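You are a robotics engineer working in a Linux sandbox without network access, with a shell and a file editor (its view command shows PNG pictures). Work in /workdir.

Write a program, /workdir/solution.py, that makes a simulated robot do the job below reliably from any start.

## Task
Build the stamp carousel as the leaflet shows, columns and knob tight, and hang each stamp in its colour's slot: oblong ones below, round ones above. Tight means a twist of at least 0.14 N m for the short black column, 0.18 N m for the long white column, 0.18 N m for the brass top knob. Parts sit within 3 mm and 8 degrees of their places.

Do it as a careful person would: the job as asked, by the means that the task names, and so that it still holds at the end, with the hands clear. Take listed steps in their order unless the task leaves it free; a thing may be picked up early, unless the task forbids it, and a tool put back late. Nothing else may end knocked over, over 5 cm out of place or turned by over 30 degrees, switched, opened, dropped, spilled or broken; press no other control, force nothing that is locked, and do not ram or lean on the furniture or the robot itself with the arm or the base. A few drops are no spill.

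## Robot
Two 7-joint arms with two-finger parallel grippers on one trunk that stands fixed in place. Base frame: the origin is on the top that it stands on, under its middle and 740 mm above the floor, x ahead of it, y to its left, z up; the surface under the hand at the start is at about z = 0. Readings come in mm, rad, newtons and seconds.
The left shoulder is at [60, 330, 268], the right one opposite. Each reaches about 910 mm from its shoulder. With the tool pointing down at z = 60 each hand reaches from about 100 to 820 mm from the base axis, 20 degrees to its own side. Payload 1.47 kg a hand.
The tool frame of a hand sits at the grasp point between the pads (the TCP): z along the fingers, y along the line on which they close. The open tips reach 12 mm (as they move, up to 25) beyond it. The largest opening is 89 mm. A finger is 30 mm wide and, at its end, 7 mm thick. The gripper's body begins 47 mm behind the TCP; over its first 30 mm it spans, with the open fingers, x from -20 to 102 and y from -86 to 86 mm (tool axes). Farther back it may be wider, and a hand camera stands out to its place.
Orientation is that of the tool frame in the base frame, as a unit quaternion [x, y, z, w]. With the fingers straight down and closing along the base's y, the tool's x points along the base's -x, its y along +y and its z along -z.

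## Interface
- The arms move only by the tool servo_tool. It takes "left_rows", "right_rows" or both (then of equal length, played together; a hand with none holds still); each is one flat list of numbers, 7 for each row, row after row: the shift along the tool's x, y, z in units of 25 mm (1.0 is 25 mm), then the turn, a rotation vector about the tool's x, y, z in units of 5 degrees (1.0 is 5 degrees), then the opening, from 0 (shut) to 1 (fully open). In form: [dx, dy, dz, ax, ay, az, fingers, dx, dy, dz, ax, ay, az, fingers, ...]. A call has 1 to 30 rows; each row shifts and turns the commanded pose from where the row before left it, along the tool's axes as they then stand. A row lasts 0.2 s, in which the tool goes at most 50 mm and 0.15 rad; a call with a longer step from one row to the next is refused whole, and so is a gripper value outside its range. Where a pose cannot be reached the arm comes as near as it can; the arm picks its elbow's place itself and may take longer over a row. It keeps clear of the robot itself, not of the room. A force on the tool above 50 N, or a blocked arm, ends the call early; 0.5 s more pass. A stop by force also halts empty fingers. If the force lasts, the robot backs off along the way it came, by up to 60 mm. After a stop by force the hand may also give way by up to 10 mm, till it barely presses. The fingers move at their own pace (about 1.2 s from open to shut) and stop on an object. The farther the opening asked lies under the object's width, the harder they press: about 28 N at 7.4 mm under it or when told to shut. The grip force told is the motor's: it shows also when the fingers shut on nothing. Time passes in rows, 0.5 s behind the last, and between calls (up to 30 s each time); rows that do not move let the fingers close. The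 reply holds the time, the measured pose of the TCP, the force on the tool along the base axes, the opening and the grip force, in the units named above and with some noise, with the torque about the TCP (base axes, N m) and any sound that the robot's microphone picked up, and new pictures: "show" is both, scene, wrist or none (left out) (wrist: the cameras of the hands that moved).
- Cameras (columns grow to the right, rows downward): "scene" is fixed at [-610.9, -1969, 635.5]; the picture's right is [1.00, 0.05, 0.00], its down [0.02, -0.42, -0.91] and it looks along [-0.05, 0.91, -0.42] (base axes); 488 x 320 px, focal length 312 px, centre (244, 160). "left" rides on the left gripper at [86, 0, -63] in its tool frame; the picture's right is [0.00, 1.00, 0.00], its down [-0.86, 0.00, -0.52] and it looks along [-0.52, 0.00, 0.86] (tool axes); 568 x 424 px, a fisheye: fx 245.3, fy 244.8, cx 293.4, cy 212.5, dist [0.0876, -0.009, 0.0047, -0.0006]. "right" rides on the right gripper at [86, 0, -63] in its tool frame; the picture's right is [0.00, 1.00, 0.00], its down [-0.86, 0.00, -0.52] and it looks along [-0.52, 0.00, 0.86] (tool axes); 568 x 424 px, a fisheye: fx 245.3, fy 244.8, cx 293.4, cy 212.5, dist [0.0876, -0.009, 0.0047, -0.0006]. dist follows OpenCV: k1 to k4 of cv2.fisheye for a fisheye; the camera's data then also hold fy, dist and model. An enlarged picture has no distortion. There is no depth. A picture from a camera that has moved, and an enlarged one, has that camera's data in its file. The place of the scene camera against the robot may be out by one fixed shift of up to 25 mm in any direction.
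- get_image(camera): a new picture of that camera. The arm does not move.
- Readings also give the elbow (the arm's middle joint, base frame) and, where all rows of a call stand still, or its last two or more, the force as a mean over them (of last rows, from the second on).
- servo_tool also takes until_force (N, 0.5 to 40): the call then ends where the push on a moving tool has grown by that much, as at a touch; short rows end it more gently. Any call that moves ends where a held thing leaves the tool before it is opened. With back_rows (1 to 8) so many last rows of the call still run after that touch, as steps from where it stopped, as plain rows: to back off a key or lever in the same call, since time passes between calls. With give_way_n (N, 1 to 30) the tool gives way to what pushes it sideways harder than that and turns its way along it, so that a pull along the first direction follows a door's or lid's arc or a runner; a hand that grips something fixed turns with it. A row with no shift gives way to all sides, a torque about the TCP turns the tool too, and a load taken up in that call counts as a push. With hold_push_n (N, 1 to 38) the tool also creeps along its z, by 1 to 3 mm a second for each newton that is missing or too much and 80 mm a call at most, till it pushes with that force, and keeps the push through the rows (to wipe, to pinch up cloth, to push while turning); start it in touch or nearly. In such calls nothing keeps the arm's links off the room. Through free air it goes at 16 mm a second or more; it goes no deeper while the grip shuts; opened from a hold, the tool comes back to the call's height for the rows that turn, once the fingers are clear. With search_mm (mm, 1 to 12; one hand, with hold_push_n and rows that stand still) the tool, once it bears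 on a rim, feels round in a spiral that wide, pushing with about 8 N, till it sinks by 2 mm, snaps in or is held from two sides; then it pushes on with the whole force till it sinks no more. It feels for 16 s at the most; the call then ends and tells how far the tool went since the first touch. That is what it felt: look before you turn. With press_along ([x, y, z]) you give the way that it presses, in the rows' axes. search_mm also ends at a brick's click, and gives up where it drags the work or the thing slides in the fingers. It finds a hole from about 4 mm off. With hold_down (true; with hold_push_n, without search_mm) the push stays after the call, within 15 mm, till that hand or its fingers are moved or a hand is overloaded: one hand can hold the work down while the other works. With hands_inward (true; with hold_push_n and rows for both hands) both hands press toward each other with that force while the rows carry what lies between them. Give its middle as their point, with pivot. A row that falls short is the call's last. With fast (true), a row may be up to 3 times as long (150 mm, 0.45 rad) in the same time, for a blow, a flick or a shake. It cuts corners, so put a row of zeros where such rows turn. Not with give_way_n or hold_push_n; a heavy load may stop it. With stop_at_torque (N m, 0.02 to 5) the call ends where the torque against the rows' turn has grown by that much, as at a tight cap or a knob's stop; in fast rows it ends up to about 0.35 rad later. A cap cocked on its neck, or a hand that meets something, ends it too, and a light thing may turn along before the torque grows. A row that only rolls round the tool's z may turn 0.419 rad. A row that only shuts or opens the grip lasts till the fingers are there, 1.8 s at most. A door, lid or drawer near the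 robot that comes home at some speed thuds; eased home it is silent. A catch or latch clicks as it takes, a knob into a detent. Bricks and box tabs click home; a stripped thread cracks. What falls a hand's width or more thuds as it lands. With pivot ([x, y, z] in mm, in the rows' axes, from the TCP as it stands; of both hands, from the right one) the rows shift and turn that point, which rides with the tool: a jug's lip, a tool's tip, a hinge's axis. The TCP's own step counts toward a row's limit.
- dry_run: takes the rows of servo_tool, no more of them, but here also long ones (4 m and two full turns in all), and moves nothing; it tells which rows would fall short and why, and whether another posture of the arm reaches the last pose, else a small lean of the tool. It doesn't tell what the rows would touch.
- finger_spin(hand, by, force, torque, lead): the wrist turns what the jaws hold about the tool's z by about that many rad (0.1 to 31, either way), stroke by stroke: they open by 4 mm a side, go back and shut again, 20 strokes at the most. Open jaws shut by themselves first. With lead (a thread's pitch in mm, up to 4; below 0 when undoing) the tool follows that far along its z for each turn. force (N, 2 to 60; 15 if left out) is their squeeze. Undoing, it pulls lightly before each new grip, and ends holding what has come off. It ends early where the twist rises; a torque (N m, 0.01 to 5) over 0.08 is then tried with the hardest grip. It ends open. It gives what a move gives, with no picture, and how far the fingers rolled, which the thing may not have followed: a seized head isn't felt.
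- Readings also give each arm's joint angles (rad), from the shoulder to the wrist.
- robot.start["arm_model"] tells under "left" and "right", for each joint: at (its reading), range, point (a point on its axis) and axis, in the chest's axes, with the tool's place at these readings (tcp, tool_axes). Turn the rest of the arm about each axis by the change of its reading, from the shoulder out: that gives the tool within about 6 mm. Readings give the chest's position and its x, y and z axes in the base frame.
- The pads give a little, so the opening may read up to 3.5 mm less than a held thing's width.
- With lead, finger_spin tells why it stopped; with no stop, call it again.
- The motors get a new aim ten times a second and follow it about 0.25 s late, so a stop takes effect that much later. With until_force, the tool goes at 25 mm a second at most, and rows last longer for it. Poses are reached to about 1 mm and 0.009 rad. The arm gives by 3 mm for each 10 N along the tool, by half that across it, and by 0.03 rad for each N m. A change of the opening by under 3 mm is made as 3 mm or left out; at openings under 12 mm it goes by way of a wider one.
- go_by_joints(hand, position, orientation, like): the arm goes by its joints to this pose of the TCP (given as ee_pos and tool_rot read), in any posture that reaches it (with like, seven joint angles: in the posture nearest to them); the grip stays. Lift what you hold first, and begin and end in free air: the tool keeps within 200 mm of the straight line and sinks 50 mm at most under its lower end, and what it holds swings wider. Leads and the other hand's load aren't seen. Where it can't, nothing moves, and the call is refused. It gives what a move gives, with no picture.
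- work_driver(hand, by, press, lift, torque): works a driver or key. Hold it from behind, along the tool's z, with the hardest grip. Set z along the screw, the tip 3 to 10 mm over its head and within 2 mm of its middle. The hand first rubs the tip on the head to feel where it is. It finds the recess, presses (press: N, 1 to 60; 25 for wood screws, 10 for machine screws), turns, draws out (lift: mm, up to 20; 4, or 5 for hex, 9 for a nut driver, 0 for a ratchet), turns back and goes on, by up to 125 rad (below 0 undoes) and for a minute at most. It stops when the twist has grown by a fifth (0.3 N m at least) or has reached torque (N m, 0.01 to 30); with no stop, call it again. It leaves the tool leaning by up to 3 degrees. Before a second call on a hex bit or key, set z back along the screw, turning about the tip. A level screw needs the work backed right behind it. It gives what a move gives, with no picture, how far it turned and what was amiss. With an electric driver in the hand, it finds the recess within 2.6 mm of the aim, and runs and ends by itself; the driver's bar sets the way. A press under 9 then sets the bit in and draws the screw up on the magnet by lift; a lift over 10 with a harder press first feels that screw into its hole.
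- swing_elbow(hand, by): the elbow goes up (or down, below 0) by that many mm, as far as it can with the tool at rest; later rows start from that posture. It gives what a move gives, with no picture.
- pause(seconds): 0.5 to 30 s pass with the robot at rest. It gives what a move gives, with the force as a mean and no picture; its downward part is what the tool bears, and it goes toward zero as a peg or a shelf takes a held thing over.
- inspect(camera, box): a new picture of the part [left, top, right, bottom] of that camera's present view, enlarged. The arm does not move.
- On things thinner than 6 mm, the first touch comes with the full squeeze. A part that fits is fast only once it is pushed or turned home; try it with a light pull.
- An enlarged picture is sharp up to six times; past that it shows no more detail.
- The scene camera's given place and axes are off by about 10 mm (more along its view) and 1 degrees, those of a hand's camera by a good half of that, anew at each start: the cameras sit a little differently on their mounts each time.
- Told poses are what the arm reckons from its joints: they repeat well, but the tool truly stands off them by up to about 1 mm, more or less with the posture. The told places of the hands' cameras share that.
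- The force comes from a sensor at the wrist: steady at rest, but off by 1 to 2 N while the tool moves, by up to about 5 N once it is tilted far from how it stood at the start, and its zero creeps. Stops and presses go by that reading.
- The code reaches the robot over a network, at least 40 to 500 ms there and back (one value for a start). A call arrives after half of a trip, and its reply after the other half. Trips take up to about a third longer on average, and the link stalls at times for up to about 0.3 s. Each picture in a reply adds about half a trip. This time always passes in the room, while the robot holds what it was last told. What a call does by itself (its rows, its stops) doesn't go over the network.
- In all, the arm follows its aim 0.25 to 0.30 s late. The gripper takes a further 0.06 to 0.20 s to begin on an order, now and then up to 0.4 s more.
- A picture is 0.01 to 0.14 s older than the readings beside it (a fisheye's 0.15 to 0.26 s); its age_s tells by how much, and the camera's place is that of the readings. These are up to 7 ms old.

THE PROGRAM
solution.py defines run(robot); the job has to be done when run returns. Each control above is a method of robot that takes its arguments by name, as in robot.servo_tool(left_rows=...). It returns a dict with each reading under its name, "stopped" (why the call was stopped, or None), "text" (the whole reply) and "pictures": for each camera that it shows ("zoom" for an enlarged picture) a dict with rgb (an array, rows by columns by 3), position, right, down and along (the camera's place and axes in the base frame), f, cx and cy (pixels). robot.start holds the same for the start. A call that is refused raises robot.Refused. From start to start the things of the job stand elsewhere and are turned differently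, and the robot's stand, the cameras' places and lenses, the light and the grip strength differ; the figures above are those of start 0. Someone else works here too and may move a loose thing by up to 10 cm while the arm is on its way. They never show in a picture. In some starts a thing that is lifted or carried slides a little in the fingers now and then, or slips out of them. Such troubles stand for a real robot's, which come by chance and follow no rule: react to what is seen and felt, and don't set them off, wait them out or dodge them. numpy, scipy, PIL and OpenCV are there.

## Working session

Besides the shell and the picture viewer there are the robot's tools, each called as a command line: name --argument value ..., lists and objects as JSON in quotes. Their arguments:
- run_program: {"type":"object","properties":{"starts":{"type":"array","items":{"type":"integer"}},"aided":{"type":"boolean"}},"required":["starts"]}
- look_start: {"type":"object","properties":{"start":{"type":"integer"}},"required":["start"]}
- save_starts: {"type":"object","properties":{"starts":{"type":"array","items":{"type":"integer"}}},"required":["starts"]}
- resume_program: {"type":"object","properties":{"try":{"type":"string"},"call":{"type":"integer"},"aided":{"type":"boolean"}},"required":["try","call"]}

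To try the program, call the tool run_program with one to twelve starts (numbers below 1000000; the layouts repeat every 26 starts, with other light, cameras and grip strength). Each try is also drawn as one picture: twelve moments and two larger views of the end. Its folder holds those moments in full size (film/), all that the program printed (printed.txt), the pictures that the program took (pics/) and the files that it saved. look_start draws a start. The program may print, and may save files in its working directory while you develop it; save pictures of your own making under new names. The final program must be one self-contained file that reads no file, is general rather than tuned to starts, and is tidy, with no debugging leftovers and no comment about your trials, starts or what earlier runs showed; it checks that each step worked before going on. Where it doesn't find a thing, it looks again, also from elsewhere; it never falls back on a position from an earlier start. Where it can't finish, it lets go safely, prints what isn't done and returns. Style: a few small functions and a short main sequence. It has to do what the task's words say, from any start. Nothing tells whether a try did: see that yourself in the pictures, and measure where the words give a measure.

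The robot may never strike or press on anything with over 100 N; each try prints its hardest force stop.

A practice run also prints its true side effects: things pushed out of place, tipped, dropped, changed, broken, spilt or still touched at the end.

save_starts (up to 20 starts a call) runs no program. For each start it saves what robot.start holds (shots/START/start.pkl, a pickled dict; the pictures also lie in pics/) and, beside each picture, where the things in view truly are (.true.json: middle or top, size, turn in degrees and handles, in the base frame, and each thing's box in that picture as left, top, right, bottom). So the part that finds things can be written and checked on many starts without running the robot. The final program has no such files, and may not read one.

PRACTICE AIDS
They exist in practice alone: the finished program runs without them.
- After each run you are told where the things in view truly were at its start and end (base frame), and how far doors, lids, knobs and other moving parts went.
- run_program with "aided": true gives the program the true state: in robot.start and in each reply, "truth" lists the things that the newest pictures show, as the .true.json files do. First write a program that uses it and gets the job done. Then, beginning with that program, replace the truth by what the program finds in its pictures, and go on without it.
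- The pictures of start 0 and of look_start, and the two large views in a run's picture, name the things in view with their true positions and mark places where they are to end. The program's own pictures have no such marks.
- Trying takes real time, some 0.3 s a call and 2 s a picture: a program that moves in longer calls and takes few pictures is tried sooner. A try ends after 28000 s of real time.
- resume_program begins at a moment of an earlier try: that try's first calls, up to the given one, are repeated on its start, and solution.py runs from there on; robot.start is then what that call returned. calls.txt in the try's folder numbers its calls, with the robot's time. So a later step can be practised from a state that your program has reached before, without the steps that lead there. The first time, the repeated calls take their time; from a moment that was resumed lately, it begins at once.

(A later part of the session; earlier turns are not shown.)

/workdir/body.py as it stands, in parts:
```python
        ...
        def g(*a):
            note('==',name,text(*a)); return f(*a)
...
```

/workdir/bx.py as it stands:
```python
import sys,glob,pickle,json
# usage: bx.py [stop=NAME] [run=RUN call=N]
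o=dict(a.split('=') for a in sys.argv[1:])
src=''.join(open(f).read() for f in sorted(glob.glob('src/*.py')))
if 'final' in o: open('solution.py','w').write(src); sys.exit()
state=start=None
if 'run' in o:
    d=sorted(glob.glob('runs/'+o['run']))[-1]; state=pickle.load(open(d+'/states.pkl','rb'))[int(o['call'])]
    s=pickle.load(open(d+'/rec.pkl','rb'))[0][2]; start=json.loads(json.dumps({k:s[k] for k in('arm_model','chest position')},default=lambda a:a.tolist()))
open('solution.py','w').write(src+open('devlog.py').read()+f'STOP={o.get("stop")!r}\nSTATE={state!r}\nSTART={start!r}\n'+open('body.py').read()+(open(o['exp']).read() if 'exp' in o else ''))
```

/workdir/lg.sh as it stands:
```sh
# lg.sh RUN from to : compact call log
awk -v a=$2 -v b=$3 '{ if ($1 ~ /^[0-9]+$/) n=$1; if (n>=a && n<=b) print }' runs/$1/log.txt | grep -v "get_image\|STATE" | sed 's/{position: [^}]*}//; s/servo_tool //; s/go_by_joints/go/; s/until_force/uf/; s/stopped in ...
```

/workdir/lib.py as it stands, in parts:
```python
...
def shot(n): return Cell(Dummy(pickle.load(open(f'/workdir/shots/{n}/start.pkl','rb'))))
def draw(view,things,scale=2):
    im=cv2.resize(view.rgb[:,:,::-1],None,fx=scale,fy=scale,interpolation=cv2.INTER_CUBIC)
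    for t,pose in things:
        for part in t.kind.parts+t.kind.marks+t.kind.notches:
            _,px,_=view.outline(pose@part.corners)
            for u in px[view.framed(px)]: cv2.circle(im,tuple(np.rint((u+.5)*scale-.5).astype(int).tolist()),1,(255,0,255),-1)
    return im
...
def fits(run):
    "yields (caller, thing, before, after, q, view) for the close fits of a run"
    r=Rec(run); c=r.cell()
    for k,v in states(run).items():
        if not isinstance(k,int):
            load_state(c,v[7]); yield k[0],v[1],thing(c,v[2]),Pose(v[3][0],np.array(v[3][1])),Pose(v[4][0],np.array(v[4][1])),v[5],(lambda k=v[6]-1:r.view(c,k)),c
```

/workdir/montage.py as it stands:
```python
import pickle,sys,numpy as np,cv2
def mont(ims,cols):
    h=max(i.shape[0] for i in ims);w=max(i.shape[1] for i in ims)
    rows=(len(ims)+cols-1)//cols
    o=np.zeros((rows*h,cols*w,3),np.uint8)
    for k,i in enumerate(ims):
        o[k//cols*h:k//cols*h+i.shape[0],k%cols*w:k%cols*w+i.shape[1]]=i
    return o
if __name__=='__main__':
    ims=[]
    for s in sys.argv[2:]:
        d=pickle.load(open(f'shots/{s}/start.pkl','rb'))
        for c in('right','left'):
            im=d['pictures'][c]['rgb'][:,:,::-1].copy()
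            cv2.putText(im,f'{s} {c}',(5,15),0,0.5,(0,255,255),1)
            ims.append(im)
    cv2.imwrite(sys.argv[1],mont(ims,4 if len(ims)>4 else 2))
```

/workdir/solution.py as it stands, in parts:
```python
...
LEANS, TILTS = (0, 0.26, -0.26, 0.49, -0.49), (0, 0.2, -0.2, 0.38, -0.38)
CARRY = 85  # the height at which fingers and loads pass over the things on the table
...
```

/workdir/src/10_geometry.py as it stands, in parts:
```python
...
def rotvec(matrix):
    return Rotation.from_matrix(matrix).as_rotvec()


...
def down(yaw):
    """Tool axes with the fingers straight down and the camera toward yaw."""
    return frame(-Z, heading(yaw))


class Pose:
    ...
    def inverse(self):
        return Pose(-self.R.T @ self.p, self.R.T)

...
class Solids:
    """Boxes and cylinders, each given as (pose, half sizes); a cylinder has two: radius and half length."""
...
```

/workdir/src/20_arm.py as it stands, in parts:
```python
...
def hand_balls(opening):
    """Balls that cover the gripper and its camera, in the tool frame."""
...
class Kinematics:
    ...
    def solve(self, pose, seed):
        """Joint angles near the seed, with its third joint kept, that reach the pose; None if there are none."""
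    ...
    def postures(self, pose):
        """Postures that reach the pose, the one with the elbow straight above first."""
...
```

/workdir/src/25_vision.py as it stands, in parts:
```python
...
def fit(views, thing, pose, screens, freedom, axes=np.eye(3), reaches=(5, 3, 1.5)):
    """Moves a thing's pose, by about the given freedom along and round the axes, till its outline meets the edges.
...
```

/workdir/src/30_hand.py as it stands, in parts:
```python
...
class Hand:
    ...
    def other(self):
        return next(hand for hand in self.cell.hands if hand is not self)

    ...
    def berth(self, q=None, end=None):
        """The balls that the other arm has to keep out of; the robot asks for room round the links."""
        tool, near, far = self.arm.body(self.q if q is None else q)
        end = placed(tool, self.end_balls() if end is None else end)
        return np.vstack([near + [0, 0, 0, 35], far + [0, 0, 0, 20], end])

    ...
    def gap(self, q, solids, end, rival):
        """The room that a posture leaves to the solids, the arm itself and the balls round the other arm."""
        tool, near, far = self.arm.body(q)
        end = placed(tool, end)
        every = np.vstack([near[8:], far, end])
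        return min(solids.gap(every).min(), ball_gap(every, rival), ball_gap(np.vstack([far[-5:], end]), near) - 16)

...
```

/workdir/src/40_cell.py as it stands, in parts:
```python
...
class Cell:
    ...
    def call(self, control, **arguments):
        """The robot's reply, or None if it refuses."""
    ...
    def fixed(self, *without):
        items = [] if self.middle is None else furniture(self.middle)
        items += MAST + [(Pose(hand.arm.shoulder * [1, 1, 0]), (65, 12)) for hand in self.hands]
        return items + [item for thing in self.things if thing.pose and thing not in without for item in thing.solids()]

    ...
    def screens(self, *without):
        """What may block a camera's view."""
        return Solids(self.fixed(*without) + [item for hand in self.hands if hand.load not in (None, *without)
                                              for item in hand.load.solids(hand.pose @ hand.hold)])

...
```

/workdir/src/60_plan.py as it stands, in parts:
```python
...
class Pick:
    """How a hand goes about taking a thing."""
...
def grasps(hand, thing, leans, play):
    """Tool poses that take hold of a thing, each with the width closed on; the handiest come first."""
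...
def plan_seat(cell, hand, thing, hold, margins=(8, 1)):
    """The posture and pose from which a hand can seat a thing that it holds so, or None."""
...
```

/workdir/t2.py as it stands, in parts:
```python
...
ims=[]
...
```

```bash
cd /workdir && python3 bx.py && cat body.py | head -80
```

```text
import builtins as _b
_states={}
def _P(p): return None if p is None else (p.p.tolist(),p.R.tolist())
def _U(p): return None if p is None else Pose(p[0],np.array(p[1]))
def dump(c):
    return dict(middle=c.middle.tolist(),shaken=c.shaken,
      things=[(_P(t.pose),_P(t.last_seen),bool(t.seated),bool(t.tight),float(t.label)) for t in c.things],
      hands=[(h.bias.tolist(),h.mount.tolist(),h.table_colour.tolist(),_P(h.aim),float(h.opening),h.load and c.things.index(h.load),_P(h.hold),h.rest.tolist()) for h in c.hands])
def undump(c,s):
    c.middle=np.array(s['middle']); c.shaken=s['shaken']
    for t,(a,b,d,e,f) in zip(c.things,s['things']): t.pose,t.last_seen,t.seated,t.tight,t.label=_U(a),_U(b),d,e,f
    for h,(a,b,tc,d,e,f,g,i) in zip(c.hands,s['hands']):
        h.bias,h.mount,h.table_colour,h.aim,h.opening,h.load,h.hold,h.rest=np.array(a),np.array(b),np.float32(tc),_U(d),e,f and c.things[f],_U(g),np.array(i)
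def _hook(robot):
    G=globals(); note=robot.note; quiet=[0]
    def step(name,text):
        f=G[name]
        def g(*a):
            note('==',name,text(*a)); return f(*a)
        G[name]=g
    step('take',lambda c,p:f'{p.thing.name} {p.hand.name} at {p.thing.pose.p} open {p.opening} hold axis {p.hold.axis.round(2).tolist()} d {np.degrees(p.hold.inverse().yaw):.0f}')
    for n in('hand_over','set_down','seat'): step(n,lambda c,h,*a:f'{h.load.name} {h.name}')
    step('locate',lambda c,t:t.name); step('check_seat',lambda c,h,t:t.name)
    for n in('find_carousel','check_all','leave','back_off'): step(n,lambda c:'')
    for n in('candidates','base_in'):
        def hush(*a,f=G[n]):
            quiet[0]+=1
            try: return f(*a)
            finally: quiet[0]-=1
        G[n]=hush
    f0=fit
    def fit_(views,thing,pose,screens,freedom,axes=np.eye(3),**k):
        p,q=f0(views,thing,pose,screens,freedom,axes,**k)
        if not quiet[0]:
            m=thing.kind.main.middle
            note(f'fit {_sys._getframe(1).f_code.co_name} {thing.name} q{q:.2f} d{(p@m-pose@m)@axes} w{np.degrees(rotvec(p.R@pose.R.T)@axes)} at{p.p}')
            _states[robot.n,len(_states)]=('fit',_sys._getframe(1).f_code.co_name,thing.name,_P(pose),_P(p),q,robot.npic,dump(views[0].hand.cell))
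        return p,q
    G['fit']=fit_
    s0=search
    def search_(cell,views,lowest):
        lost=cell.lost(); finds=s0(cell,views,lowest)
        for t in lost: note('search',t.name,'LOST' if not t.pose else f'{t.pose.p} ax{t.pose.axis} yaw {np.degrees(t.pose.yaw):.0f} lab {t.label:.1f}',' '.join('%.2f%s'%(r,'*' if t.pose and apart(p.p,t.pose.p)<1e-6 else '') for r,th,p in sorted(finds,key=lambda f:-f[0]) if th is t))
        return finds
    G['search']=search_
    a0=advance
    def advance_(cell,thing):
        _states[robot.n]=dump(cell); note('STATE',robot.n); t0=_time.process_time()
        if thing.name==STOP: raise SystemExit
        a0(cell,thing)
    G['advance']=advance_
    def print_(*a,**k):
        if k: return _b.print(*a,**k)
        _b.print(f'[{robot.n}]',*a); note('!!',*a)
    G['print']=print_
_run=run
def run(robot):
    if STATE: robot.start=dict(START,**robot.start)
    robot=Logged(robot); _hook(robot)
    if STATE: globals()['survey']=lambda cell:undump(cell,STATE)
    try: _run(robot)
    except SystemExit: pass
    except Exception as e: robot.note(_tb.format_exc()); _b.print('CRASH',repr(e)[:200])
    finally: robot.close(); _pickle.dump(_states,open('states.pkl','wb'))
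```

run_program --starts '[33]'

```text
start 33: the program ran to its end; ended at 2402 s after 1344 calls; force stops 0; side effects: none; picture: runs/026_start33/film.png
truly, at the start (base frame, mm): large slotted disc middle [257.0, 354.0, 8.0], turned 84.0 degrees; red oblong stamp middle [430.0, -187.0, 33.0], turned -13.0 degrees; orange oblong stamp middle [194.0, 87.0, 33.0], turned 25.0 degrees; yellow oblong stamp middle [246.0, -180.0, 33.0], turned -168.0 degrees; green oblong stamp middle [167.0, -26.0, 33.0], turned 60.0 degrees; teal oblong stamp middle [407.0, -381.0, 33.0], turned 60.0 degrees; blue oblong stamp middle [122.0, -171.0, 33.0], turned -80.0 degrees; purple oblong stamp middle [213.0, -99.0, 33.0], turned -13.0 degrees; black oblong stamp middle [421.0, -468.0, 33.0], turned -19.0 degrees; small slotted disc middle [535.0, 352.0, 8.0], turned -98.0 degrees; red round stamp middle [340.0, -368.0, 33.0], turned 26.0 degrees; white round stamp middle [192.0, -433.0, 33.0], turned -32.0 degrees; green round stamp middle [268.0, -273.0, 33.0], turned 70.0 degrees; yellow round stamp middle [468.0, -72.0, 33.0], turned -145.0 degrees; blue round stamp middle [199.0, -255.0, 33.0], turned -146.0 degrees; black round stamp middle [429.0, -319.0, 33.0], turned 55.0 degrees
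truly, at the end (base frame, mm): large slotted disc middle [319.0, 12.0, 94.0], turned -62.0 degrees; red oblong stamp middle [430.0, -187.0, 33.0], turned -13.0 degrees; orange oblong stamp middle [194.0, 87.0, 33.0], turned 25.0 degrees; yellow oblong stamp middle [246.0, -180.0, 33.0], turned -168.0 degrees; green oblong stamp middle [167.0, -26.0, 33.0], turned 60.0 degrees; teal oblong stamp middle [407.0, -381.0, 33.0], turned 60.0 degrees; blue oblong stamp middle [122.0, -171.0, 33.0], turned -80.0 degrees; purple oblong stamp middle [213.0, -99.0, 33.0], turned -13.0 degrees; black oblong stamp middle [421.0, -468.0, 33.0], turned -19.0 degrees; small slotted disc middle [535.0, 352.0, 8.0], turned -98.0 degrees; red round stamp middle [340.0, -368.0, 33.0], turned 26.0 degrees; white round stamp middle [192.0, -433.0, 33.0], turned -32.0 degrees; green round stamp middle [268.0, -273.0, 33.0], turned 70.0 degrees; yellow round stamp middle [468.0, -72.0, 33.0], turned -145.0 degrees; blue round stamp middle [199.0, -255.0, 33.0], turned -146.0 degrees; black round stamp middle [429.0, -319.0, 33.0], turned 55.0 degrees
truly, parts that move: first tall cupboard door turns from 0 (shut) to 90 (open) degrees: 0 at the start, 0 to 0 on the way, 0 at the end
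[122] Trying again: the large disc does not go into its place.
[149] Trying again: the large disc does not sit right.
[208] Trying again: the large disc is nowhere to be seen.
[274] Trying again: the large disc is nowhere to be seen.
[339] Trying again: the large disc is nowhere to be seen.
[404] Trying again: the large disc is nowhere to be seen.
[459] Trying again: the large disc is nowhere to be seen.
[514] Trying again: the large disc is nowhere to be seen.
[573] Trying again: the large disc is nowhere to be seen.
[628] Trying again: the large disc is nowhere to be seen.
[687] Trying again: the large disc is nowhere to be seen.
[742] Trying again: the large disc is nowhere to be seen.
[797] Trying again: the large disc is nowhere to be seen.
[862] Trying again: the large disc is nowhere to be seen.
[917] Trying again: the large disc is nowhere to be seen.
[982] Trying again: the large disc is nowhere to be seen.
[1037] Trying again: the large disc is nowhere to be seen.
[1102] Trying again: the large disc is nowhere to be seen.
[1157] Trying again: the large disc is nowhere to be seen.
[1216] Trying again: the large disc is nowhere to be seen.
[1278] Trying again: the large disc is nowhere to be seen.
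[1341] Trying again: the large disc is nowhere to be seen.
[1344] Not done: large disc, long white column, red oblong stamp, orange oblong stamp, yellow oblong stamp, green oblong stamp, teal oblong stamp, blue oblong stamp, purple oblong stamp, black oblong stamp, small disc, brass knob, red round stamp, white round stamp, green round stamp, yellow round stamp, blue round stamp, black round stamp
```

```bash
cd /workdir && sh lg.sh 026_start33 98 215 | grep -v "go \|pause" | head -90
```

```text
98 281.8 L {n:1,o:0} p[318.5,12.2,84.3] F[0.2,0.3,0.3] w25.5
99 283.1 L {n:3,o:0,w:[0.0,0.0,3.0]} p[318.5,12.2,84.3] F[0.2,-0.3,0.1] w25.5
100 284.4 L {n:3,o:0,w:[0.0,0.0,3.0]} p[318.5,12.2,84.3] F[0.2,-0.1,0.1] w25.5
101 285.7 L {n:3,o:0,w:[0.0,0.0,3.0]} p[318.4,12.2,84.3] F[-0.3,-0.1,0.1] w25.9
102 287.0 L {n:1,o:39} p[318.4,12.2,84.2] F[0.3,0.3,0.2] w38.8
# == check_seat short black column
105 289.7 L {n:3,d:[0.0,-0.0,-78.0],o:39} p[318.9,12.5,162.7] F[0.4,0.4,0.2] w38.8
# fit check_carousel base q0.91 d[0.2 0.4 0. ] w[ 0.   0.  -1.6] at[318.   10.9   0. ]
# fit find_on_carousel short black column q0.69 d[ 0.3  0.1 -1. ] w[0.3 0.1 0. ] at[318.3  11.2  23. ]
# == take large disc left at [256.4 351.8   0. ] open 43 hold axis [0.26, 0.0, -0.97] d 178
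106 292.9 L {n:1,o:43} p[319.1,12.3,162.5] F[0.2,0.4,0.3] w42.7
# fit check_target large disc q0.75 d[-0.   0.3  0. ] w[ 0.   0.  -0.1] at[256.4 352.1   0. ]
110 298.6 L {n:1,d:[-0.3,0.1,-0.1],o:43} p[259.7,373.7,106.3] F[-0.1,0.1,0.2] w42.7
111 302.3 L {uf:3,n:3,d:[-0.0,0.0,75.6],o:43} p[256.1,354.3,33.6] F[0.0,0.3,0.1] w42.7
# fit check_target large disc q0.67 d[0.4 0.4 0. ] w[ 0.   0.  -0.1] at[256.8 352.5   0. ]
114 304.7 L {n:1,d:[-1.0,-0.8,-0.3],o:43} p[257.8,355.8,33.6] F[-0.1,0.3,0.1] w42.7
115 306.5 L {n:1,o:0} p[257.7,355.9,33.6] F[-0.2,-0.2,0.3] w31.8
116 308.2 L {n:4,d:[21.9,0.0,-82.1],o:0} p[257.3,355.4,118.2] F[0.0,0.3,-2.4] w31.8
# == seat large disc left
# fit check_hold large disc q0.73 d[-1.5 -0.6 -1.1] w[ 0.2  0.2 -0.1] at[317.2   8.7 136.9]
120 317.1 L {n:1,d:[0.0,0.6,-0.0],o:0} p[318.5,6.5,169.9] F[0.4,0.3,-2.5] w31.8
121 320.0 L {uf:3,n:19,d:[-14.2,-0.1,53.1],o:0} p[318.4,7.3,143.6] F[0.4,0.2,-2.2] w31.8 TOUCH11
122 323.1 L {hold_push_n:10,search_mm:5,,n:3,o:0} p[318.1,6.5,137.1] F[0.7,-0.2,-1.6] w31.5 the left tool went since the first touch:[-0.8, 0.3, -5.8] stopped in row 3 (l
# == back_off 
123 324.2 L {n:2,d:[-0.0,0.0,-40.0],o:0} p[317.9,-3.4,175.5] F[0.4,0.4,-2.4] w31.5
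# == find_carousel 
124 325.3 L {n:2,d:[13.8,0.1,-52.4],o:0} p[317.3,-3.6,230.1] F[0.3,0.3,-2.4] w31.5
125 326.2 R {n:1,o:48} p[285.3,-451.1,355.7] F[-0.5,-0.5,0.4] w47.9
# == seat large disc left
# fit check_hold large disc q0.26 d[-1.  -0.4 -0.4] w[-0.3  8.  -2.5] at[318.4   9.1 136.5]
143 358.1 L {n:1,o:0} p[320.0,6.8,169.9] F[0.1,0.3,-2.3] w31.5
144 361.5 L {uf:3,n:19,d:[-14.2,-0.1,53.1],o:0} p[319.7,6.6,137.1] F[0.9,-0.8,-2.5] w31.5 TOUCH14
145 368.9 L {hold_push_n:10,search_mm:5,,n:3,o:0} p[319.2,8.1,117.9] F[0.0,0.4,-1.6] w30.8 the left tool went since the first touch:[-0.6, 1.6, -19.1] stopped in row 3 (l
146 370.2 L {n:1,o:45} p[319.5,7.6,117.8] F[0.1,0.1,0.1] w44.4
# == check_seat large disc
149 372.7 L {n:2,d:[0.0,-0.0,-39.5],o:45} p[321.3,-2.1,156.1] F[0.2,0.1,-0.3] w44.4
# fit find_on_carousel large disc q0.18 d[-0.7  0.   0. ] w[0.  0.  0.4] at[317.9  11.1  86. ]
# !! Trying again:the large disc does not sit right.
# == back_off 
150 374.1 L {n:2,d:[0.0,-0.0,-40.0],o:45} p[322.8,-11.8,195.4] F[0.2,0.1,0.0] w44.4
# == locate large disc
# fit find_on_carousel large disc q0.17 d[0.2 0.2 0. ] w[0. 0. 1.] at[318.3  10.3  86. ]
# search large disc LOST 
# fit find_on_carousel large disc q0.18 d[0.1 0.2 0. ] w[0. 0. 1.] at[318.4  10.4  86. ]
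# search large disc LOST 0.06 0.06
# fit find_on_carousel large disc q0.18 d[0.3 0.3 0. ] w[0. 0. 1.] at[318.5  10.3  86. ]
# search large disc LOST 0.06 0.06
# fit find_on_carousel large disc q0.18 d[0.3 0.3 0. ] w[0. 0. 1.] at[318.5  10.3  86. ]
# search large disc LOST 0.06 0.06
# !! Trying again:the large disc is nowhere to be seen.
# == back_off 
209 474.0 L {n:2,d:[0.0,0.0,-40.0],o:45} p[370.7,-151.4,210.0] F[0.4,0.0,0.3] w44.4
# == locate large disc
```

```bash
cd /workdir && grep -n "^12[0-3] \|^14[3-6] " runs/026_start33/log.txt | cut -c1-600; grep -n "get_image" runs/026_start33/log.txt | sed -n '26,45p' | cut -c1-80; sed -n 1,200p lib.py | grep -n "^def \|^class " 
```

```text
133:120 317.1 servo_tool L {n: 1,d: [0.0,0.6,-0.0],o: 0} p[318.5,6.5,169.9] F[0.4,0.3,-2.5] T[-0.06,0.06,0.0] w31.8
134:121 320.0 servo_tool L {until_force: 3,n: 19,d: [-14.2,-0.1,53.1],o: 0} p[318.4,7.3,143.6] F[0.4,0.2,-2.2] T[-0.06,0.05,0.0] w31.8 stopped in row 11 (left hand): TOUCH; 
135:122 323.1 servo_tool L {hold_push_n: 10,search_mm: 5,press_along: [-0.26093181925137654,-0.0018744123687185754,0.965355412415779],n: 3,d: [0.0,0.0,0.0],o: 0} p[318.1,6.5,137.1] F[0.7,-0.2,-1.6] T[-0.14,0.09,0.01] w31.5 the left tool went since the first touch: [-0.8, 0.3, -5.8] stopped in row 3 (left hand): it sank and bears again, or is held from two sides; the commanded pose is now the measured one
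138:123 324.2 servo_tool L {n: 2,d: [-0.0,0.0,-40.0],o: 0} p[317.9,-3.4,175.5] F[0.4,0.4,-2.4] T[-0.1,0.06,0.0] w31.5
158:143 358.1 servo_tool L {n: 1,d: [0.0,0.0,0.0],o: 0} p[320.0,6.8,169.9] F[0.1,0.3,-2.3] T[-0.07,0.02,-0.01] w31.5
159:144 361.5 servo_tool L {until_force: 3,n: 19,d: [-14.2,-0.1,53.1],o: 0} p[319.7,6.6,137.1] F[0.9,-0.8,-2.5] T[-0.08,0.01,-0.02] w31.5 stopped in row 14 (left hand): TOUCH; 
160:145 368.9 servo_tool L {hold_push_n: 10,search_mm: 5,press_along: [-0.25707082777910556,0.0013440147841626282,0.9663916303079335],n: 3,d: [0.0,0.0,0.0],o: 0} p[319.2,8.1,117.9] F[0.0,0.4,-1.6] T[-0.04,0.01,-0.02] w30.8 the left tool went since the first touch: [-0.6, 1.6, -19.1] stopped in row 3 (left hand): it sank and bears again, or is held from two sides; the commanded pose is now the measured one
161:146 370.2 servo_tool L {n: 1,d: [0.0,0.0,0.0],o: 45} p[319.5,7.6,117.8] F[0.1,0.1,0.1] T[-0.03,0.02,-0.02] w44.4
123:113  get_image L  pic26
131:119  get_image L  pic27
145:129  get_image R  pic28
147:132  get_image R  pic29
149:135  get_image R  pic30
151:138  get_image R  pic31
156:142  get_image L  pic32
163:148  get_image L  pic33
172:153  get_image L  pic34
174:156  get_image L  pic35
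176:159  get_image L  pic36
178:162  get_image L  pic37
182:165  get_image L  pic38
184:168  get_image L  pic39
186:171  get_image L  pic40
188:174  get_image L  pic41
193:178  get_image R  pic42
195:181  get_image R  pic43
197:184  get_image R  pic44
199:187  get_image R  pic45
5:class Dummy:
8:def shot(n): return Cell(Dummy(pickle.load(open(f'/workdir/shots/{n}/start.pkl','rb'))))
9:def draw(view,things,scale=2):
17:def labelmap(view):
23:def explain(h,q):
28:def route_dbg(s,goal):
33:class Rec:
49:def truth(n):
54:def report(c,n,finds=None):
68:def crop(view,things,centre,half=60,scale=5,labels=False):
77:def prepare(run,mid=None):
89:def thing(c,name): return next(t for t in c.things if name in t.name)
90:def load_state(c,s):
96:def states(run): return pickle.load(open(sorted(glob.glob(f'/workdir/runs/{run}'))[-1]+'/states.pkl','rb'))
97:def surveyed(run):
103:def fits(run):
```

```bash
cd /workdir && cat lib.py | cut -c1-220; cat devlog.py | cut -c1-200
```

```text
import glob,pickle,json,time,os
exec(''.join(open(f).read() for f in sorted(glob.glob('/workdir/src/*.py'))))
np.set_printoptions(precision=1, suppress=True, linewidth=200)
from montage import mont
class Dummy:
    class Refused(Exception): pass
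    def __init__(s,start): s.start=start
def shot(n): return Cell(Dummy(pickle.load(open(f'/workdir/shots/{n}/start.pkl','rb'))))
def draw(view,things,scale=2):
    im=cv2.resize(view.rgb[:,:,::-1],None,fx=scale,fy=scale,interpolation=cv2.INTER_CUBIC)
    for t,pose in things:
        for part in t.kind.parts+t.kind.marks+t.kind.notches:
            _,px,_=view.outline(pose@part.corners)
            for u in px[view.framed(px)]: cv2.circle(im,tuple(np.rint((u+.5)*scale-.5).astype(int).tolist()),1,(255,0,255),-1)
    return im
PAL=dict(table=(150,140,110),steel=None,wood=(140,80,30),red=(255,0,0),orange=(255,140,0),yellow=(255,255,0),green=(0,170,0),teal=(0,220,220),blue=(0,0,255),purple=(170,0,220),grey=(120,150,190),white=(255,255,255),black
def labelmap(view):
    im=np.full(view.rgb.shape,90,np.uint8)
    for k,c in PAL.items():
        if c: im[view.bits&BITS[k]>0]=c[::-1]
    im[(view.bits&BITS['white']>0)&(view.bits&BITS['grey']>0)]=(240,210,190)
    return im
def explain(h,q):
    tool,near,far=h.arm.body(q); end=placed(tool,h.end_balls()); every=np.vstack([near[8:],far,end]); g=h.cell.solids().gap(every)
    it=h.cell.fixed(); k=int(np.argmin([Solids([i]).gap(every).min() for i in it]))
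    return dict(q=q.round(2).tolist(),p=tool.p.round().tolist(),solid=round(g.min()),which=(k,int(g.argmin())),self1=round(ball_gap(end,near)),self2=round(ball_gap(far[-5:],near)+30),rival=round(ball_gap(every,h.other.be
_route=Hand.route
def route_dbg(s,goal):
    try: return _route(s,goal)
    except Trouble:
        os.environ.get('V') and print('ROUTE FAIL',s.name,explain(s,s.q),explain(s,goal),sep='\n  '); raise
Hand.route=route_dbg
class Rec:
    def __init__(s,run):
        s.dir=sorted(glob.glob(f'/workdir/runs/{run}'))[-1]; s.rec=pickle.load(open(s.dir+'/rec.pkl','rb'))
        s.files=sorted([f for f in glob.glob(s.dir+'/pics/*.png') if '/000_' not in f],key=lambda f:int(os.path.basename(f).split('_')[0]))
        s.start=s.rec[0][2]; s.shots=[]; reply=s.start; k=0; n=0
        for name,args,r in s.rec[1:]:
            if isinstance(r,str): continue
            n+=1
            if 'left_ee_pos' in r: reply=r
            for cam,p in r['pictures'].items():
                s.shots.append((cam,reply,p,s.files[k],n)); k+=1
        s.last=reply
    def cell(s): return Cell(Dummy(s.start))
    def view(s,c,k):
        cam,reply,p,f,n=s.shots[k]; c.reply=reply
        v=View(c.hands[cam=='right'],dict(p,rgb=cv2.imread(f)[:,:,::-1].copy())); v.k=k; return v
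def truth(n):
    out={}
    for h in('left','right'):
        for t in json.load(open(f'/workdir/shots/{n%26}/pics/000_{h}.true.json'))['things']: out[t['name'].replace('slotted ','')]=t
    return out
def report(c,n,finds=None):
    T=truth(n); o=[]
    for t in c.things[1:]:
        s=f'{t.name:20s}'
        if t.pose is None: s+=' LOST'
        else:
            s+=f' {t.pose.p.round()} ax{t.pose.axis.round(1)}'
            if t.name in T:
                tr=T[t.name]; s+=f" err{(t.pose.p[:2]-tr['centre'][:2])}"
                if 'oblong' in t.name: s+=' dyaw %.0f lab %.1f'%(np.degrees(wrap(t.pose.yaw-np.radians(tr['yaw']-90))),t.label)
                if 'disc' in t.name: s+=' dyaw %.1f'%np.degrees(wrap(t.pose.yaw-np.radians(tr['yaw'])))
        if finds: s+=' | '+' '.join('%.2f%s'%(r,'*' if p is t.pose else '' if p.axis[2]>.9 else 'L') for r,th,p in sorted(finds,key=lambda f:-f[0]) if th is t)
        o.append(s)
    return '\n'.join(o)
def crop(view,things,centre,half=60,scale=5,labels=False):
    u,v=np.rint(view.project(np.array(centre,float))).astype(int); k=int(half)
    im=draw(view,things,scale); pad=k*scale
    im=cv2.copyMakeBorder(im,pad,pad,pad,pad,0); u=int(np.clip(u,0,567)); v=int(np.clip(v,0,423))
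    out=im[v*scale:(v+2*k)*scale,u*scale:(u+2*k)*scale]
    if labels:
        lm=cv2.copyMakeBorder(cv2.resize(labelmap(view),None,fx=scale,fy=scale,interpolation=0),pad,pad,pad,pad,0)
        out=np.hstack([out,lm[v*scale:(v+2*k)*scale,u*scale:(u+2*k)*scale]])
    return out
def prepare(run,mid=None):
    r=Rec(run); c=r.cell()
    if mid is None:
        for k in range(5):
            q,p=base_in(c,r.view(c,k))
            if q>.4: break
        mid=p.p[:2]
    c.middle=np.array([*mid,0.]); c.base.pose=Pose(c.middle)
    vs=[r.view(c,k) for k in range(len(r.shots))]
    ps=[calibrate(c,h,[v for v in vs if v.hand is h]) for h in c.hands]
    c.base.pose=ps[0]; c.hands[1].bias=ps[1].p-ps[0].p
    return r,c,vs
def thing(c,name): return next(t for t in c.things if name in t.name)
def load_state(c,s):
    U=lambda p: None if p is None else Pose(p[0],np.array(p[1]))
    c.middle=np.array(s['middle'])
    for t,(a,b,d,e,f) in zip(c.things,s['things']): t.pose,t.last_seen,t.seated,t.tight,t.label=U(a),U(b),d,e,f
    for h,(a,b,tc,d,e,f,g,i) in zip(c.hands,s['hands']):
        h.bias,h.mount,h.table_colour,h.aim,h.opening,h.load,h.hold,h.rest=np.array(a),np.array(b),np.float32(tc),U(d),e,f and c.things[f],U(g),np.array(i)
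def states(run): return pickle.load(open(sorted(glob.glob(f'/workdir/runs/{run}'))[-1]+'/states.pkl','rb'))
def surveyed(run):
    r=Rec(run); c=r.cell(); S=states(run); n=min(k for k in S if isinstance(k,int)); load_state(c,S[n]); poses=[t.pose for t in c.things]
    for t in c.things[1:]: t.pose=None
    vs=[r.view(c,k) for k in range(len(r.shots)) if r.shots[k][4]<=n]
    for t,p in zip(c.things,poses): t.pose=p
    return r,c,vs
def fits(run):
    "yields (caller, thing, before, after, q, view) for the close fits of a run"
    r=Rec(run); c=r.cell()
    for k,v in states(run).items():
        if not isinstance(k,int):
            load_state(c,v[7]); yield k[0],v[1],thing(c,v[2]),Pose(v[3][0],np.array(v[3][1])),Pose(v[4][0],np.array(v[4][1])),v[5],(lambda k=v[6]-1:r.view(c,k)),c


# ======== development only
import time as _time, pickle as _pickle, sys as _sys, json as _json, traceback as _tb
np.set_printoptions(precision=1, suppress=True, linewidth=200)
class Logged:
    def __init__(s, robot, n0=0):
        s.r=robot; s.start=robot.start; s.Refused=robot.Refused; s.n=n0; s.f=open('log.txt','w'); s.t0=_time.time(); s.npic=0
        s.rec=[('start',{},{a:b for a,b in robot.start.items() if a!='pictures'})]
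    def note(s,*a):
        print('#',*a,file=s.f,flush=True)
    def __getattr__(s,name):
        def f(**k):
            hands=[h for h in('left','right') if h+'_rows' in k or k.get('hand')==h or k.get('camera')==h]
            arg={a:b for a,b in k.items() if a not in('left_rows','right_rows','hand','orientation','camera','like')}
            if 'position' in arg: arg['position']=[round(v,1) for v in arg['position']]
            for h in hands:
                if h+'_rows' in k:
                    r=np.array(k[h+'_rows']).reshape(-1,7); arg['n']=len(r); arg['d']=(r[:,:3].sum(0)*25).round(1).tolist(); arg['o']=round(float(r[-1,6])*88.8)
                    if np.abs(r[:,3:6].sum(0)).max()>.1: arg['w']=(r[:,3:6].sum(0)*5).round(0).tolist()
            try: r=getattr(s.r,name)(**k)
            except s.Refused as e:
                print('REFUSED',name,hands,arg,np.round(k.get('like',[]),2).tolist(),e,file=s.f,flush=True); s.rec.append((name,k,str(e))); raise
            s.n+=1
            s.rec.append((name,k,{a:b for a,b in r.items() if a!='pictures'}|{'pictures':{c:{a:b for a,b in p.items() if a!='rgb'} for c,p in (r.get('pictures') or {}).items()}}))
            extra=[l.replace('the commanded pose now lies on the row\'s line, as far along as the tool got','').replace('the force on the tool changed by as much as was asked','TOUCH') for l in r['tex
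            line=f"{s.n} {r.get('t','')} {name} {''.join(h[0].upper() for h in hands)} {arg if arg else ''}"
            if r.get('pictures'): s.npic+=1; line+=f' pic{s.npic}'
            elif 'left_ee_pos' in r and name!='pause':
                for h in hands or ('left','right'):
                    line+=f" p{r[h+'_ee_pos']} F{r[h+'_contact_force']} T{r[h+'_ft_torque']} w{r[h+'_grip_width']}"
                    if name=='go_by_joints': line+=' dq%.2f'%np.abs(np.array(k['like'])-r[h+'_joint angles']).max()
                    if name in('go_by_joints','finger_spin'): line+=f" j{np.round(r[h+'_joint angles'],2).tolist()}"
            if name!='pause': print(line.replace("'",'').replace(', ',','),*extra,file=s.f,flush=True)
            return r
        return f
    def close(s):
        _pickle.dump(s.rec,open('rec.pkl','wb')); s.note('real time %.0f'%(_time.time()-s.t0))
```

```bash
cd /workdir && cat > t21.py <<'E'
# t21.py RUN call [call...] : overlay of the fits made right after these calls
from lib import *
import sys
want=list(map(int,sys.argv[2:])); ims=[]
for n,caller,t,a,b,q,view,c in fits(sys.argv[1]):
    if n in want:
        v=view(); print(n,caller,t.name,round(q,2),np.degrees(b.yaw).round(1))
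        im=draw(v,[(t,b)],2); cv2.putText(im,f'{n} {caller}',(10,30),0,1,(0,255,0),2); ims.append(cv2.resize(im,None,fx=.7,fy=.7,interpolation=cv2.INTER_AREA))
while len(ims)%2: ims.append(ims[0]*0)
cv2.imwrite('v/a.png',np.vstack([np.hstack(ims[k:k+2]) for k in range(0,len(ims),2)]))
E
python3 t21.py 026_start33 113 119 142 149
```

```text
113 check_target large disc 0.67 83.7
119 check_hold large disc 0.73 -88.0
142 check_hold large disc 0.26 -72.1
149 find_on_carousel large disc 0.18 -74.2
```

View /workdir/v/a.png

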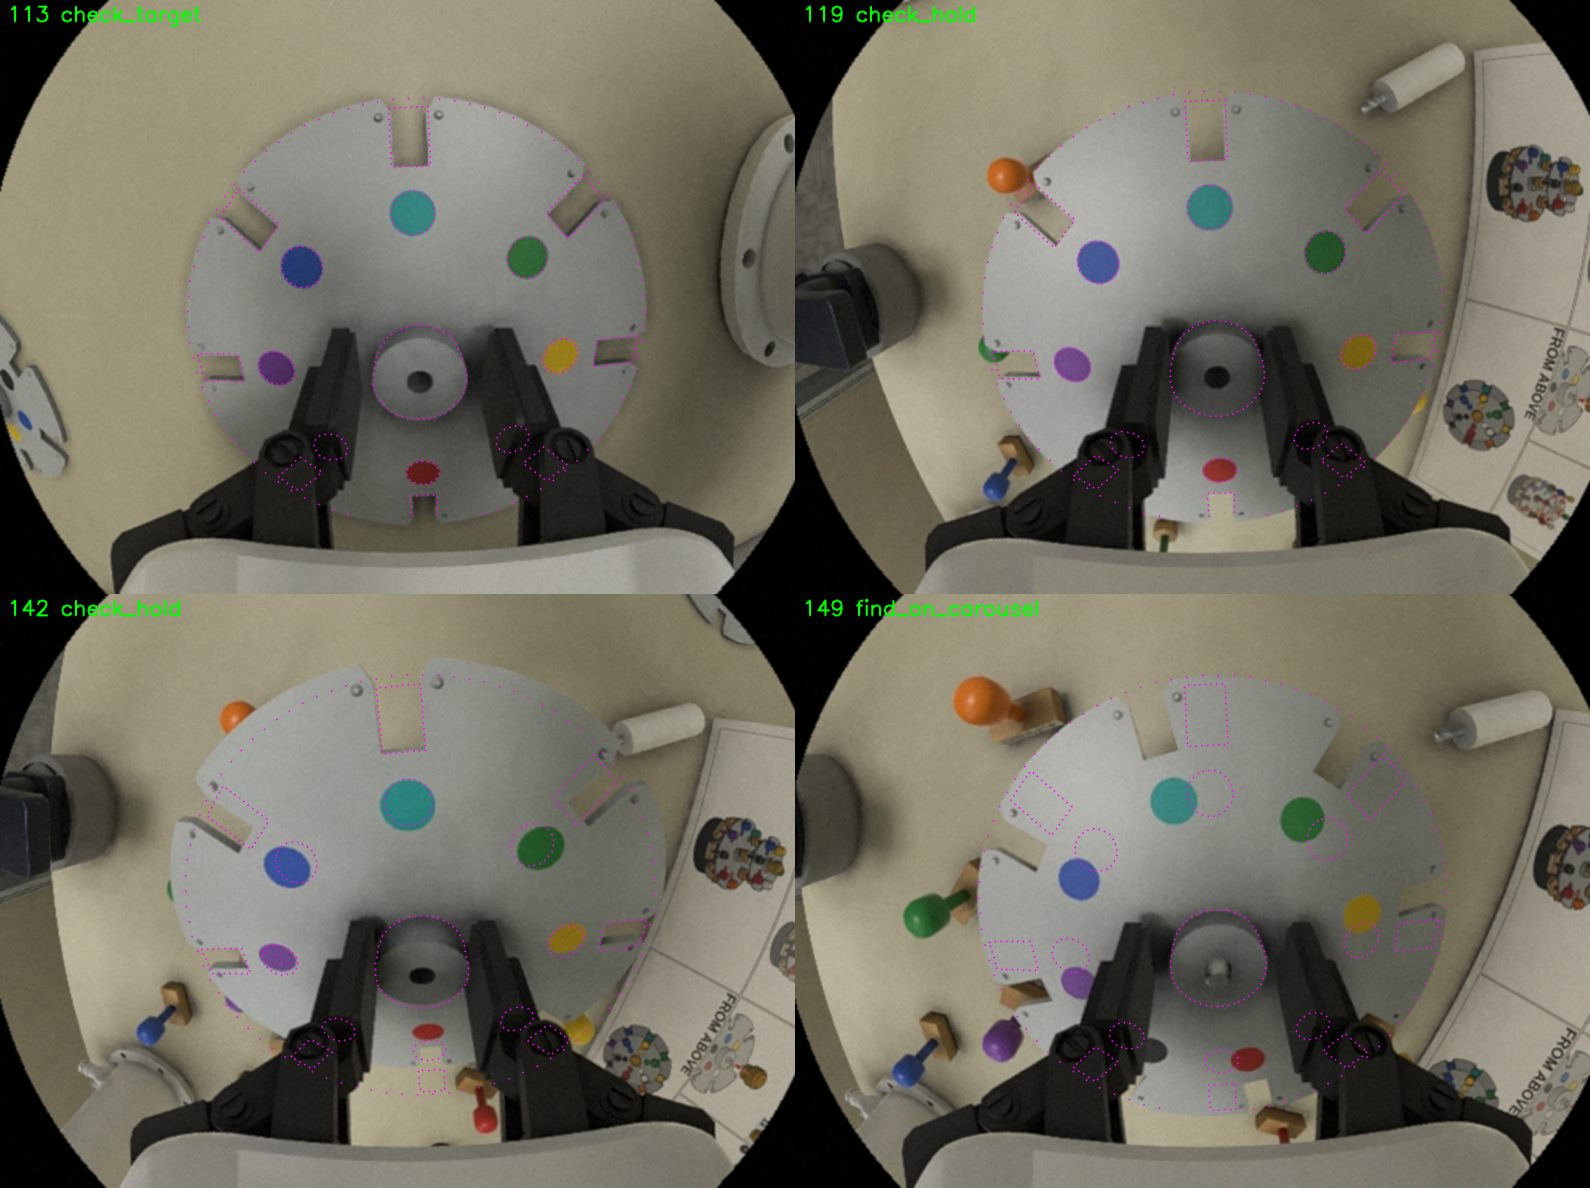

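```bash
cd /workdir && cat > t22.py <<'E'
from lib import *
for n,caller,t,a,b,q,view,c in fits('026_start33'):
    if n in(113,119):
        v=view(); h=v.hand; tool=h.pose
        print(n,'tool',tool.p,'hold before',(tool.inverse()@a).p,'after',(tool.inverse()@b).p)
        p,q=fit([v],t,a,c.screens(t),np.array([4,4,4,.1,.1,.1]),tool.R); hp=tool.inverse()@p
        print('  free',hp.p,np.degrees(rotvec(p.R@a.R.T)@tool.R),'world',p.p,q)
    if n==109:
        v=view(); h=v.hand; t.pose=b
        solids=Solids(c.fixed(t))
        for tool,width in grasps(h,t,LEANS[:1],6):
            pick=Pick(h,t,tool,width,6); way=[pick.tool(1),pick.tool(.5),tool,tool+CARRY*Z]
            o=[]
            for first in h.arm.postures(way[0]):
                q=first; g=[]
                for p in way:
                    q=h.arm.solve(p,q)
                    if q is None: g.append(None); break
                    g.append(round(h.gap(q,solids,hand_balls(43),h.other.berth(h.other.rest))))
                o.append(g)
            print(round(np.degrees(tool.yaw)),o,bool(plan_seat(c,h,t,pick.hold,[8])))
print(h.arm.limits.round(2).tolist())
E
python3 t22.py | cut -c1-200
```

```text
6 [[31, None], [21, None], [21, None], [-39, -20, None], [-38, -20, None]] True
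-9 [[31, None], [21, None], [21, None], [-39, -20, None], [-38, -20, None]] True
21 [[31, None], [21, None], [21, None], [-39, -20, None], [-38, -20, None]] True
-24 [[31, None], [20, None], [21, None], [-39, -20, None]] True
36 [[31, None], [21, None], [21, None], [-38, -20, None]] True
-39 [[31, None], [21, None], [21, None], [-39, -20, None], [-38, -20, None]] True
51 [[31, None], [21, None], [21, None], [-39, -20, None], [-38, -20, None]] True
-54 [[30, None], [21, None], [21, None], [-39, -20, None], [-38, -20, None]] True
66 [[31, None], [21, None], [21, None], [-39, -20, None], [-38, -20, None]] True
-69 [[30, None], [20, None], [21, None], [-39, -20, None], [-38, -20, None]] True
81 [[31, None], [21, None], [21, None], [-39, -20, None], [-38, -20, None]] True
-84 [[31, None], [21, None], [21, None], [-39, -20, None], [-38, -20, None]] True
96 [[31, None], [21, None], [21, None], [-39, -20, None], [-38, -20, None]] True
-99 [[30, None], [21, None], [20, None], [-39, -20, None], [-38, -20, None]] True
111 [[31, None], [21, None], [21, None], [-39, -20, None], [-38, -20, None]] True
-114 [[30, None], [21, None], [21, None], [-39, -20, None], [-38, -20, None]] True
126 [[31, None], [21, None], [21, None], [-39, -20, None], [-38, -20, None]] True
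-129 [[31, None], [21, None], [21, None], [-38, -20, None]] True
141 [[31, None], [21, None], [21, None], [-39, -20, None]] True
-144 [[31, None], [21, None], [20, None], [-38, -20, None]] True
156 [[31, None], [21, None], [21, None], [-39, -20, None]] True
-159 [[23, None], [21, None], [-39, -20, None], [-38, -20, None]] True
171 [[23, None], [21, None], [-39, -20, None], [-38, -20, None]] True
-174 [[18, None], [18, None], [-39, -20, None], [-38, -20, None]] True
113 tool [256.2 354.4  33.8] hold before [-6.4 -0.6 33.3] after [-6.9 -0.9 33.1]
  free [-6.5 -0.9 32.5] [-0.   0.5  0. ] world [256.7 352.3   0.7] 0.7745031742001824
119 tool [317.7   6.8 169.8] hold before [-5.2 -0.  33.4] after [-6.7 -0.6 32.3]
  free [-6.7 -0.7 32.3] [ 0.1  0.2 -0.2] world [317.1   8.7 136.9] 0.7482148259657679
[[-3.05, 3.05], [-2.02, 2.06], [-3.05, 3.05], [-0.05, 3.16], [-3.05, 3.05], [-1.66, 3.11], [-3.05, 3.05]]
```

```bash
cd /workdir && grep -A12 "take large disc" runs/023_start7/log.txt | grep "take\|go_by" | cut -c1-250; cat > t22.py <<'E'
from lib import *
m=shot(7); h=m.hands[0]
for r in (160,180,198,220,240):
  for z in (106,70,33):
    p=Pose([60+r,330,z],down(0.3)); q0=next(h.arm.postures(Pose([60+r,330,106],down(.3))),None)
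    if q0 is None: print(r,z,None); continue
    al=h.arm.allows; h.arm.allows=lambda q:True; q=h.arm.solve(p,q0); h.arm.allows=al
    print(r,z,None if q is None else (q.round(2).tolist(),al(q)))
print(h.arm.points.round().tolist())
E
python3 t22.py
```

```text
# == take large disc right at [255.7 352.8   0. ] open 49 hold axis [0.0, 0.0, -1.0] d -10
104 282.4 go_by_joints L {position: [270.9,474.4,356.1]} p[270.2,474.4,356.0] F[0.1,-0.2,-0.4] T[0.03,0.02,0.01] w38.8 dq0.01 j[-0.58,-0.75,-0.01,2.3,-0.0,1.59,0.01]
106 286.1 go_by_joints R {position: [536.3,-102.7,338.1]} p[536.8,-104.1,338.6] F[-0.4,0.1,0.0] T[-0.03,-0.05,0.0] w48.0 dq0.01 j[0.31,0.2,0.25,1.49,-0.23,1.49,0.08]
107 288.1 go_by_joints R {position: [256.8,353.5,109.7]} p[256.3,351.9,109.5] F[-0.3,0.0,-0.3] T[0.0,-0.04,-0.01] w48.0 dq0.05 j[1.13,1.12,0.44,0.71,-0.41,1.38,0.13]
160 106 ([-0.86, -1.79, 1.0, 3.11, 1.01, 1.81, -0.53], np.True_)
160 70 ([-0.55, -1.44, 1.0, 3.22, 1.01, 1.4, -0.31], np.False_)
160 33 ([-0.4, -1.05, 1.0, 3.27, 1.07, 0.98, -0.23], np.False_)
180 106 ([-0.86, -1.58, 1.0, 3.06, 1.0, 1.62, -0.5], np.True_)
180 70 ([-0.63, -1.24, 1.0, 3.15, 1.0, 1.24, -0.34], np.False_)
180 33 ([-0.53, -0.86, 1.0, 3.19, 1.04, 0.84, -0.28], np.False_)
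198 106 ([0.0, -0.93, 0.0, 3.11, -0.0, 0.96, 0.3], np.True_)
198 70 ([0.0, -0.78, 0.0, 3.17, -0.0, 0.75, 0.3], np.False_)
198 33 ([0.0, -0.55, 0.0, 3.2, -0.0, 0.49, 0.3], np.False_)
220 106 ([0.0, -0.78, 0.0, 3.05, -0.0, 0.87, 0.3], np.True_)
220 70 ([0.0, -0.63, 0.0, 3.1, -0.0, 0.68, 0.3], np.True_)
220 33 ([0.0, -0.42, 0.0, 3.12, -0.0, 0.44, 0.3], np.False_)
240 106 ([0.0, -0.66, 0.0, 2.99, -0.0, 0.81, 0.3], np.True_)
240 70 ([0.0, -0.52, 0.0, 3.03, -0.0, 0.63, 0.3], np.True_)
240 33 ([0.0, -0.33, 0.0, 3.05, -0.0, 0.41, 0.3], np.True_)
[[60.0, 330.0, 268.0], [60.0, 330.0, 268.0], [-2.0, 391.0, 548.0], [38.0, 362.0, 563.0], [318.0, 150.0, 553.0], [318.0, 150.0, 553.0], [378.0, 103.0, 456.0]]
```

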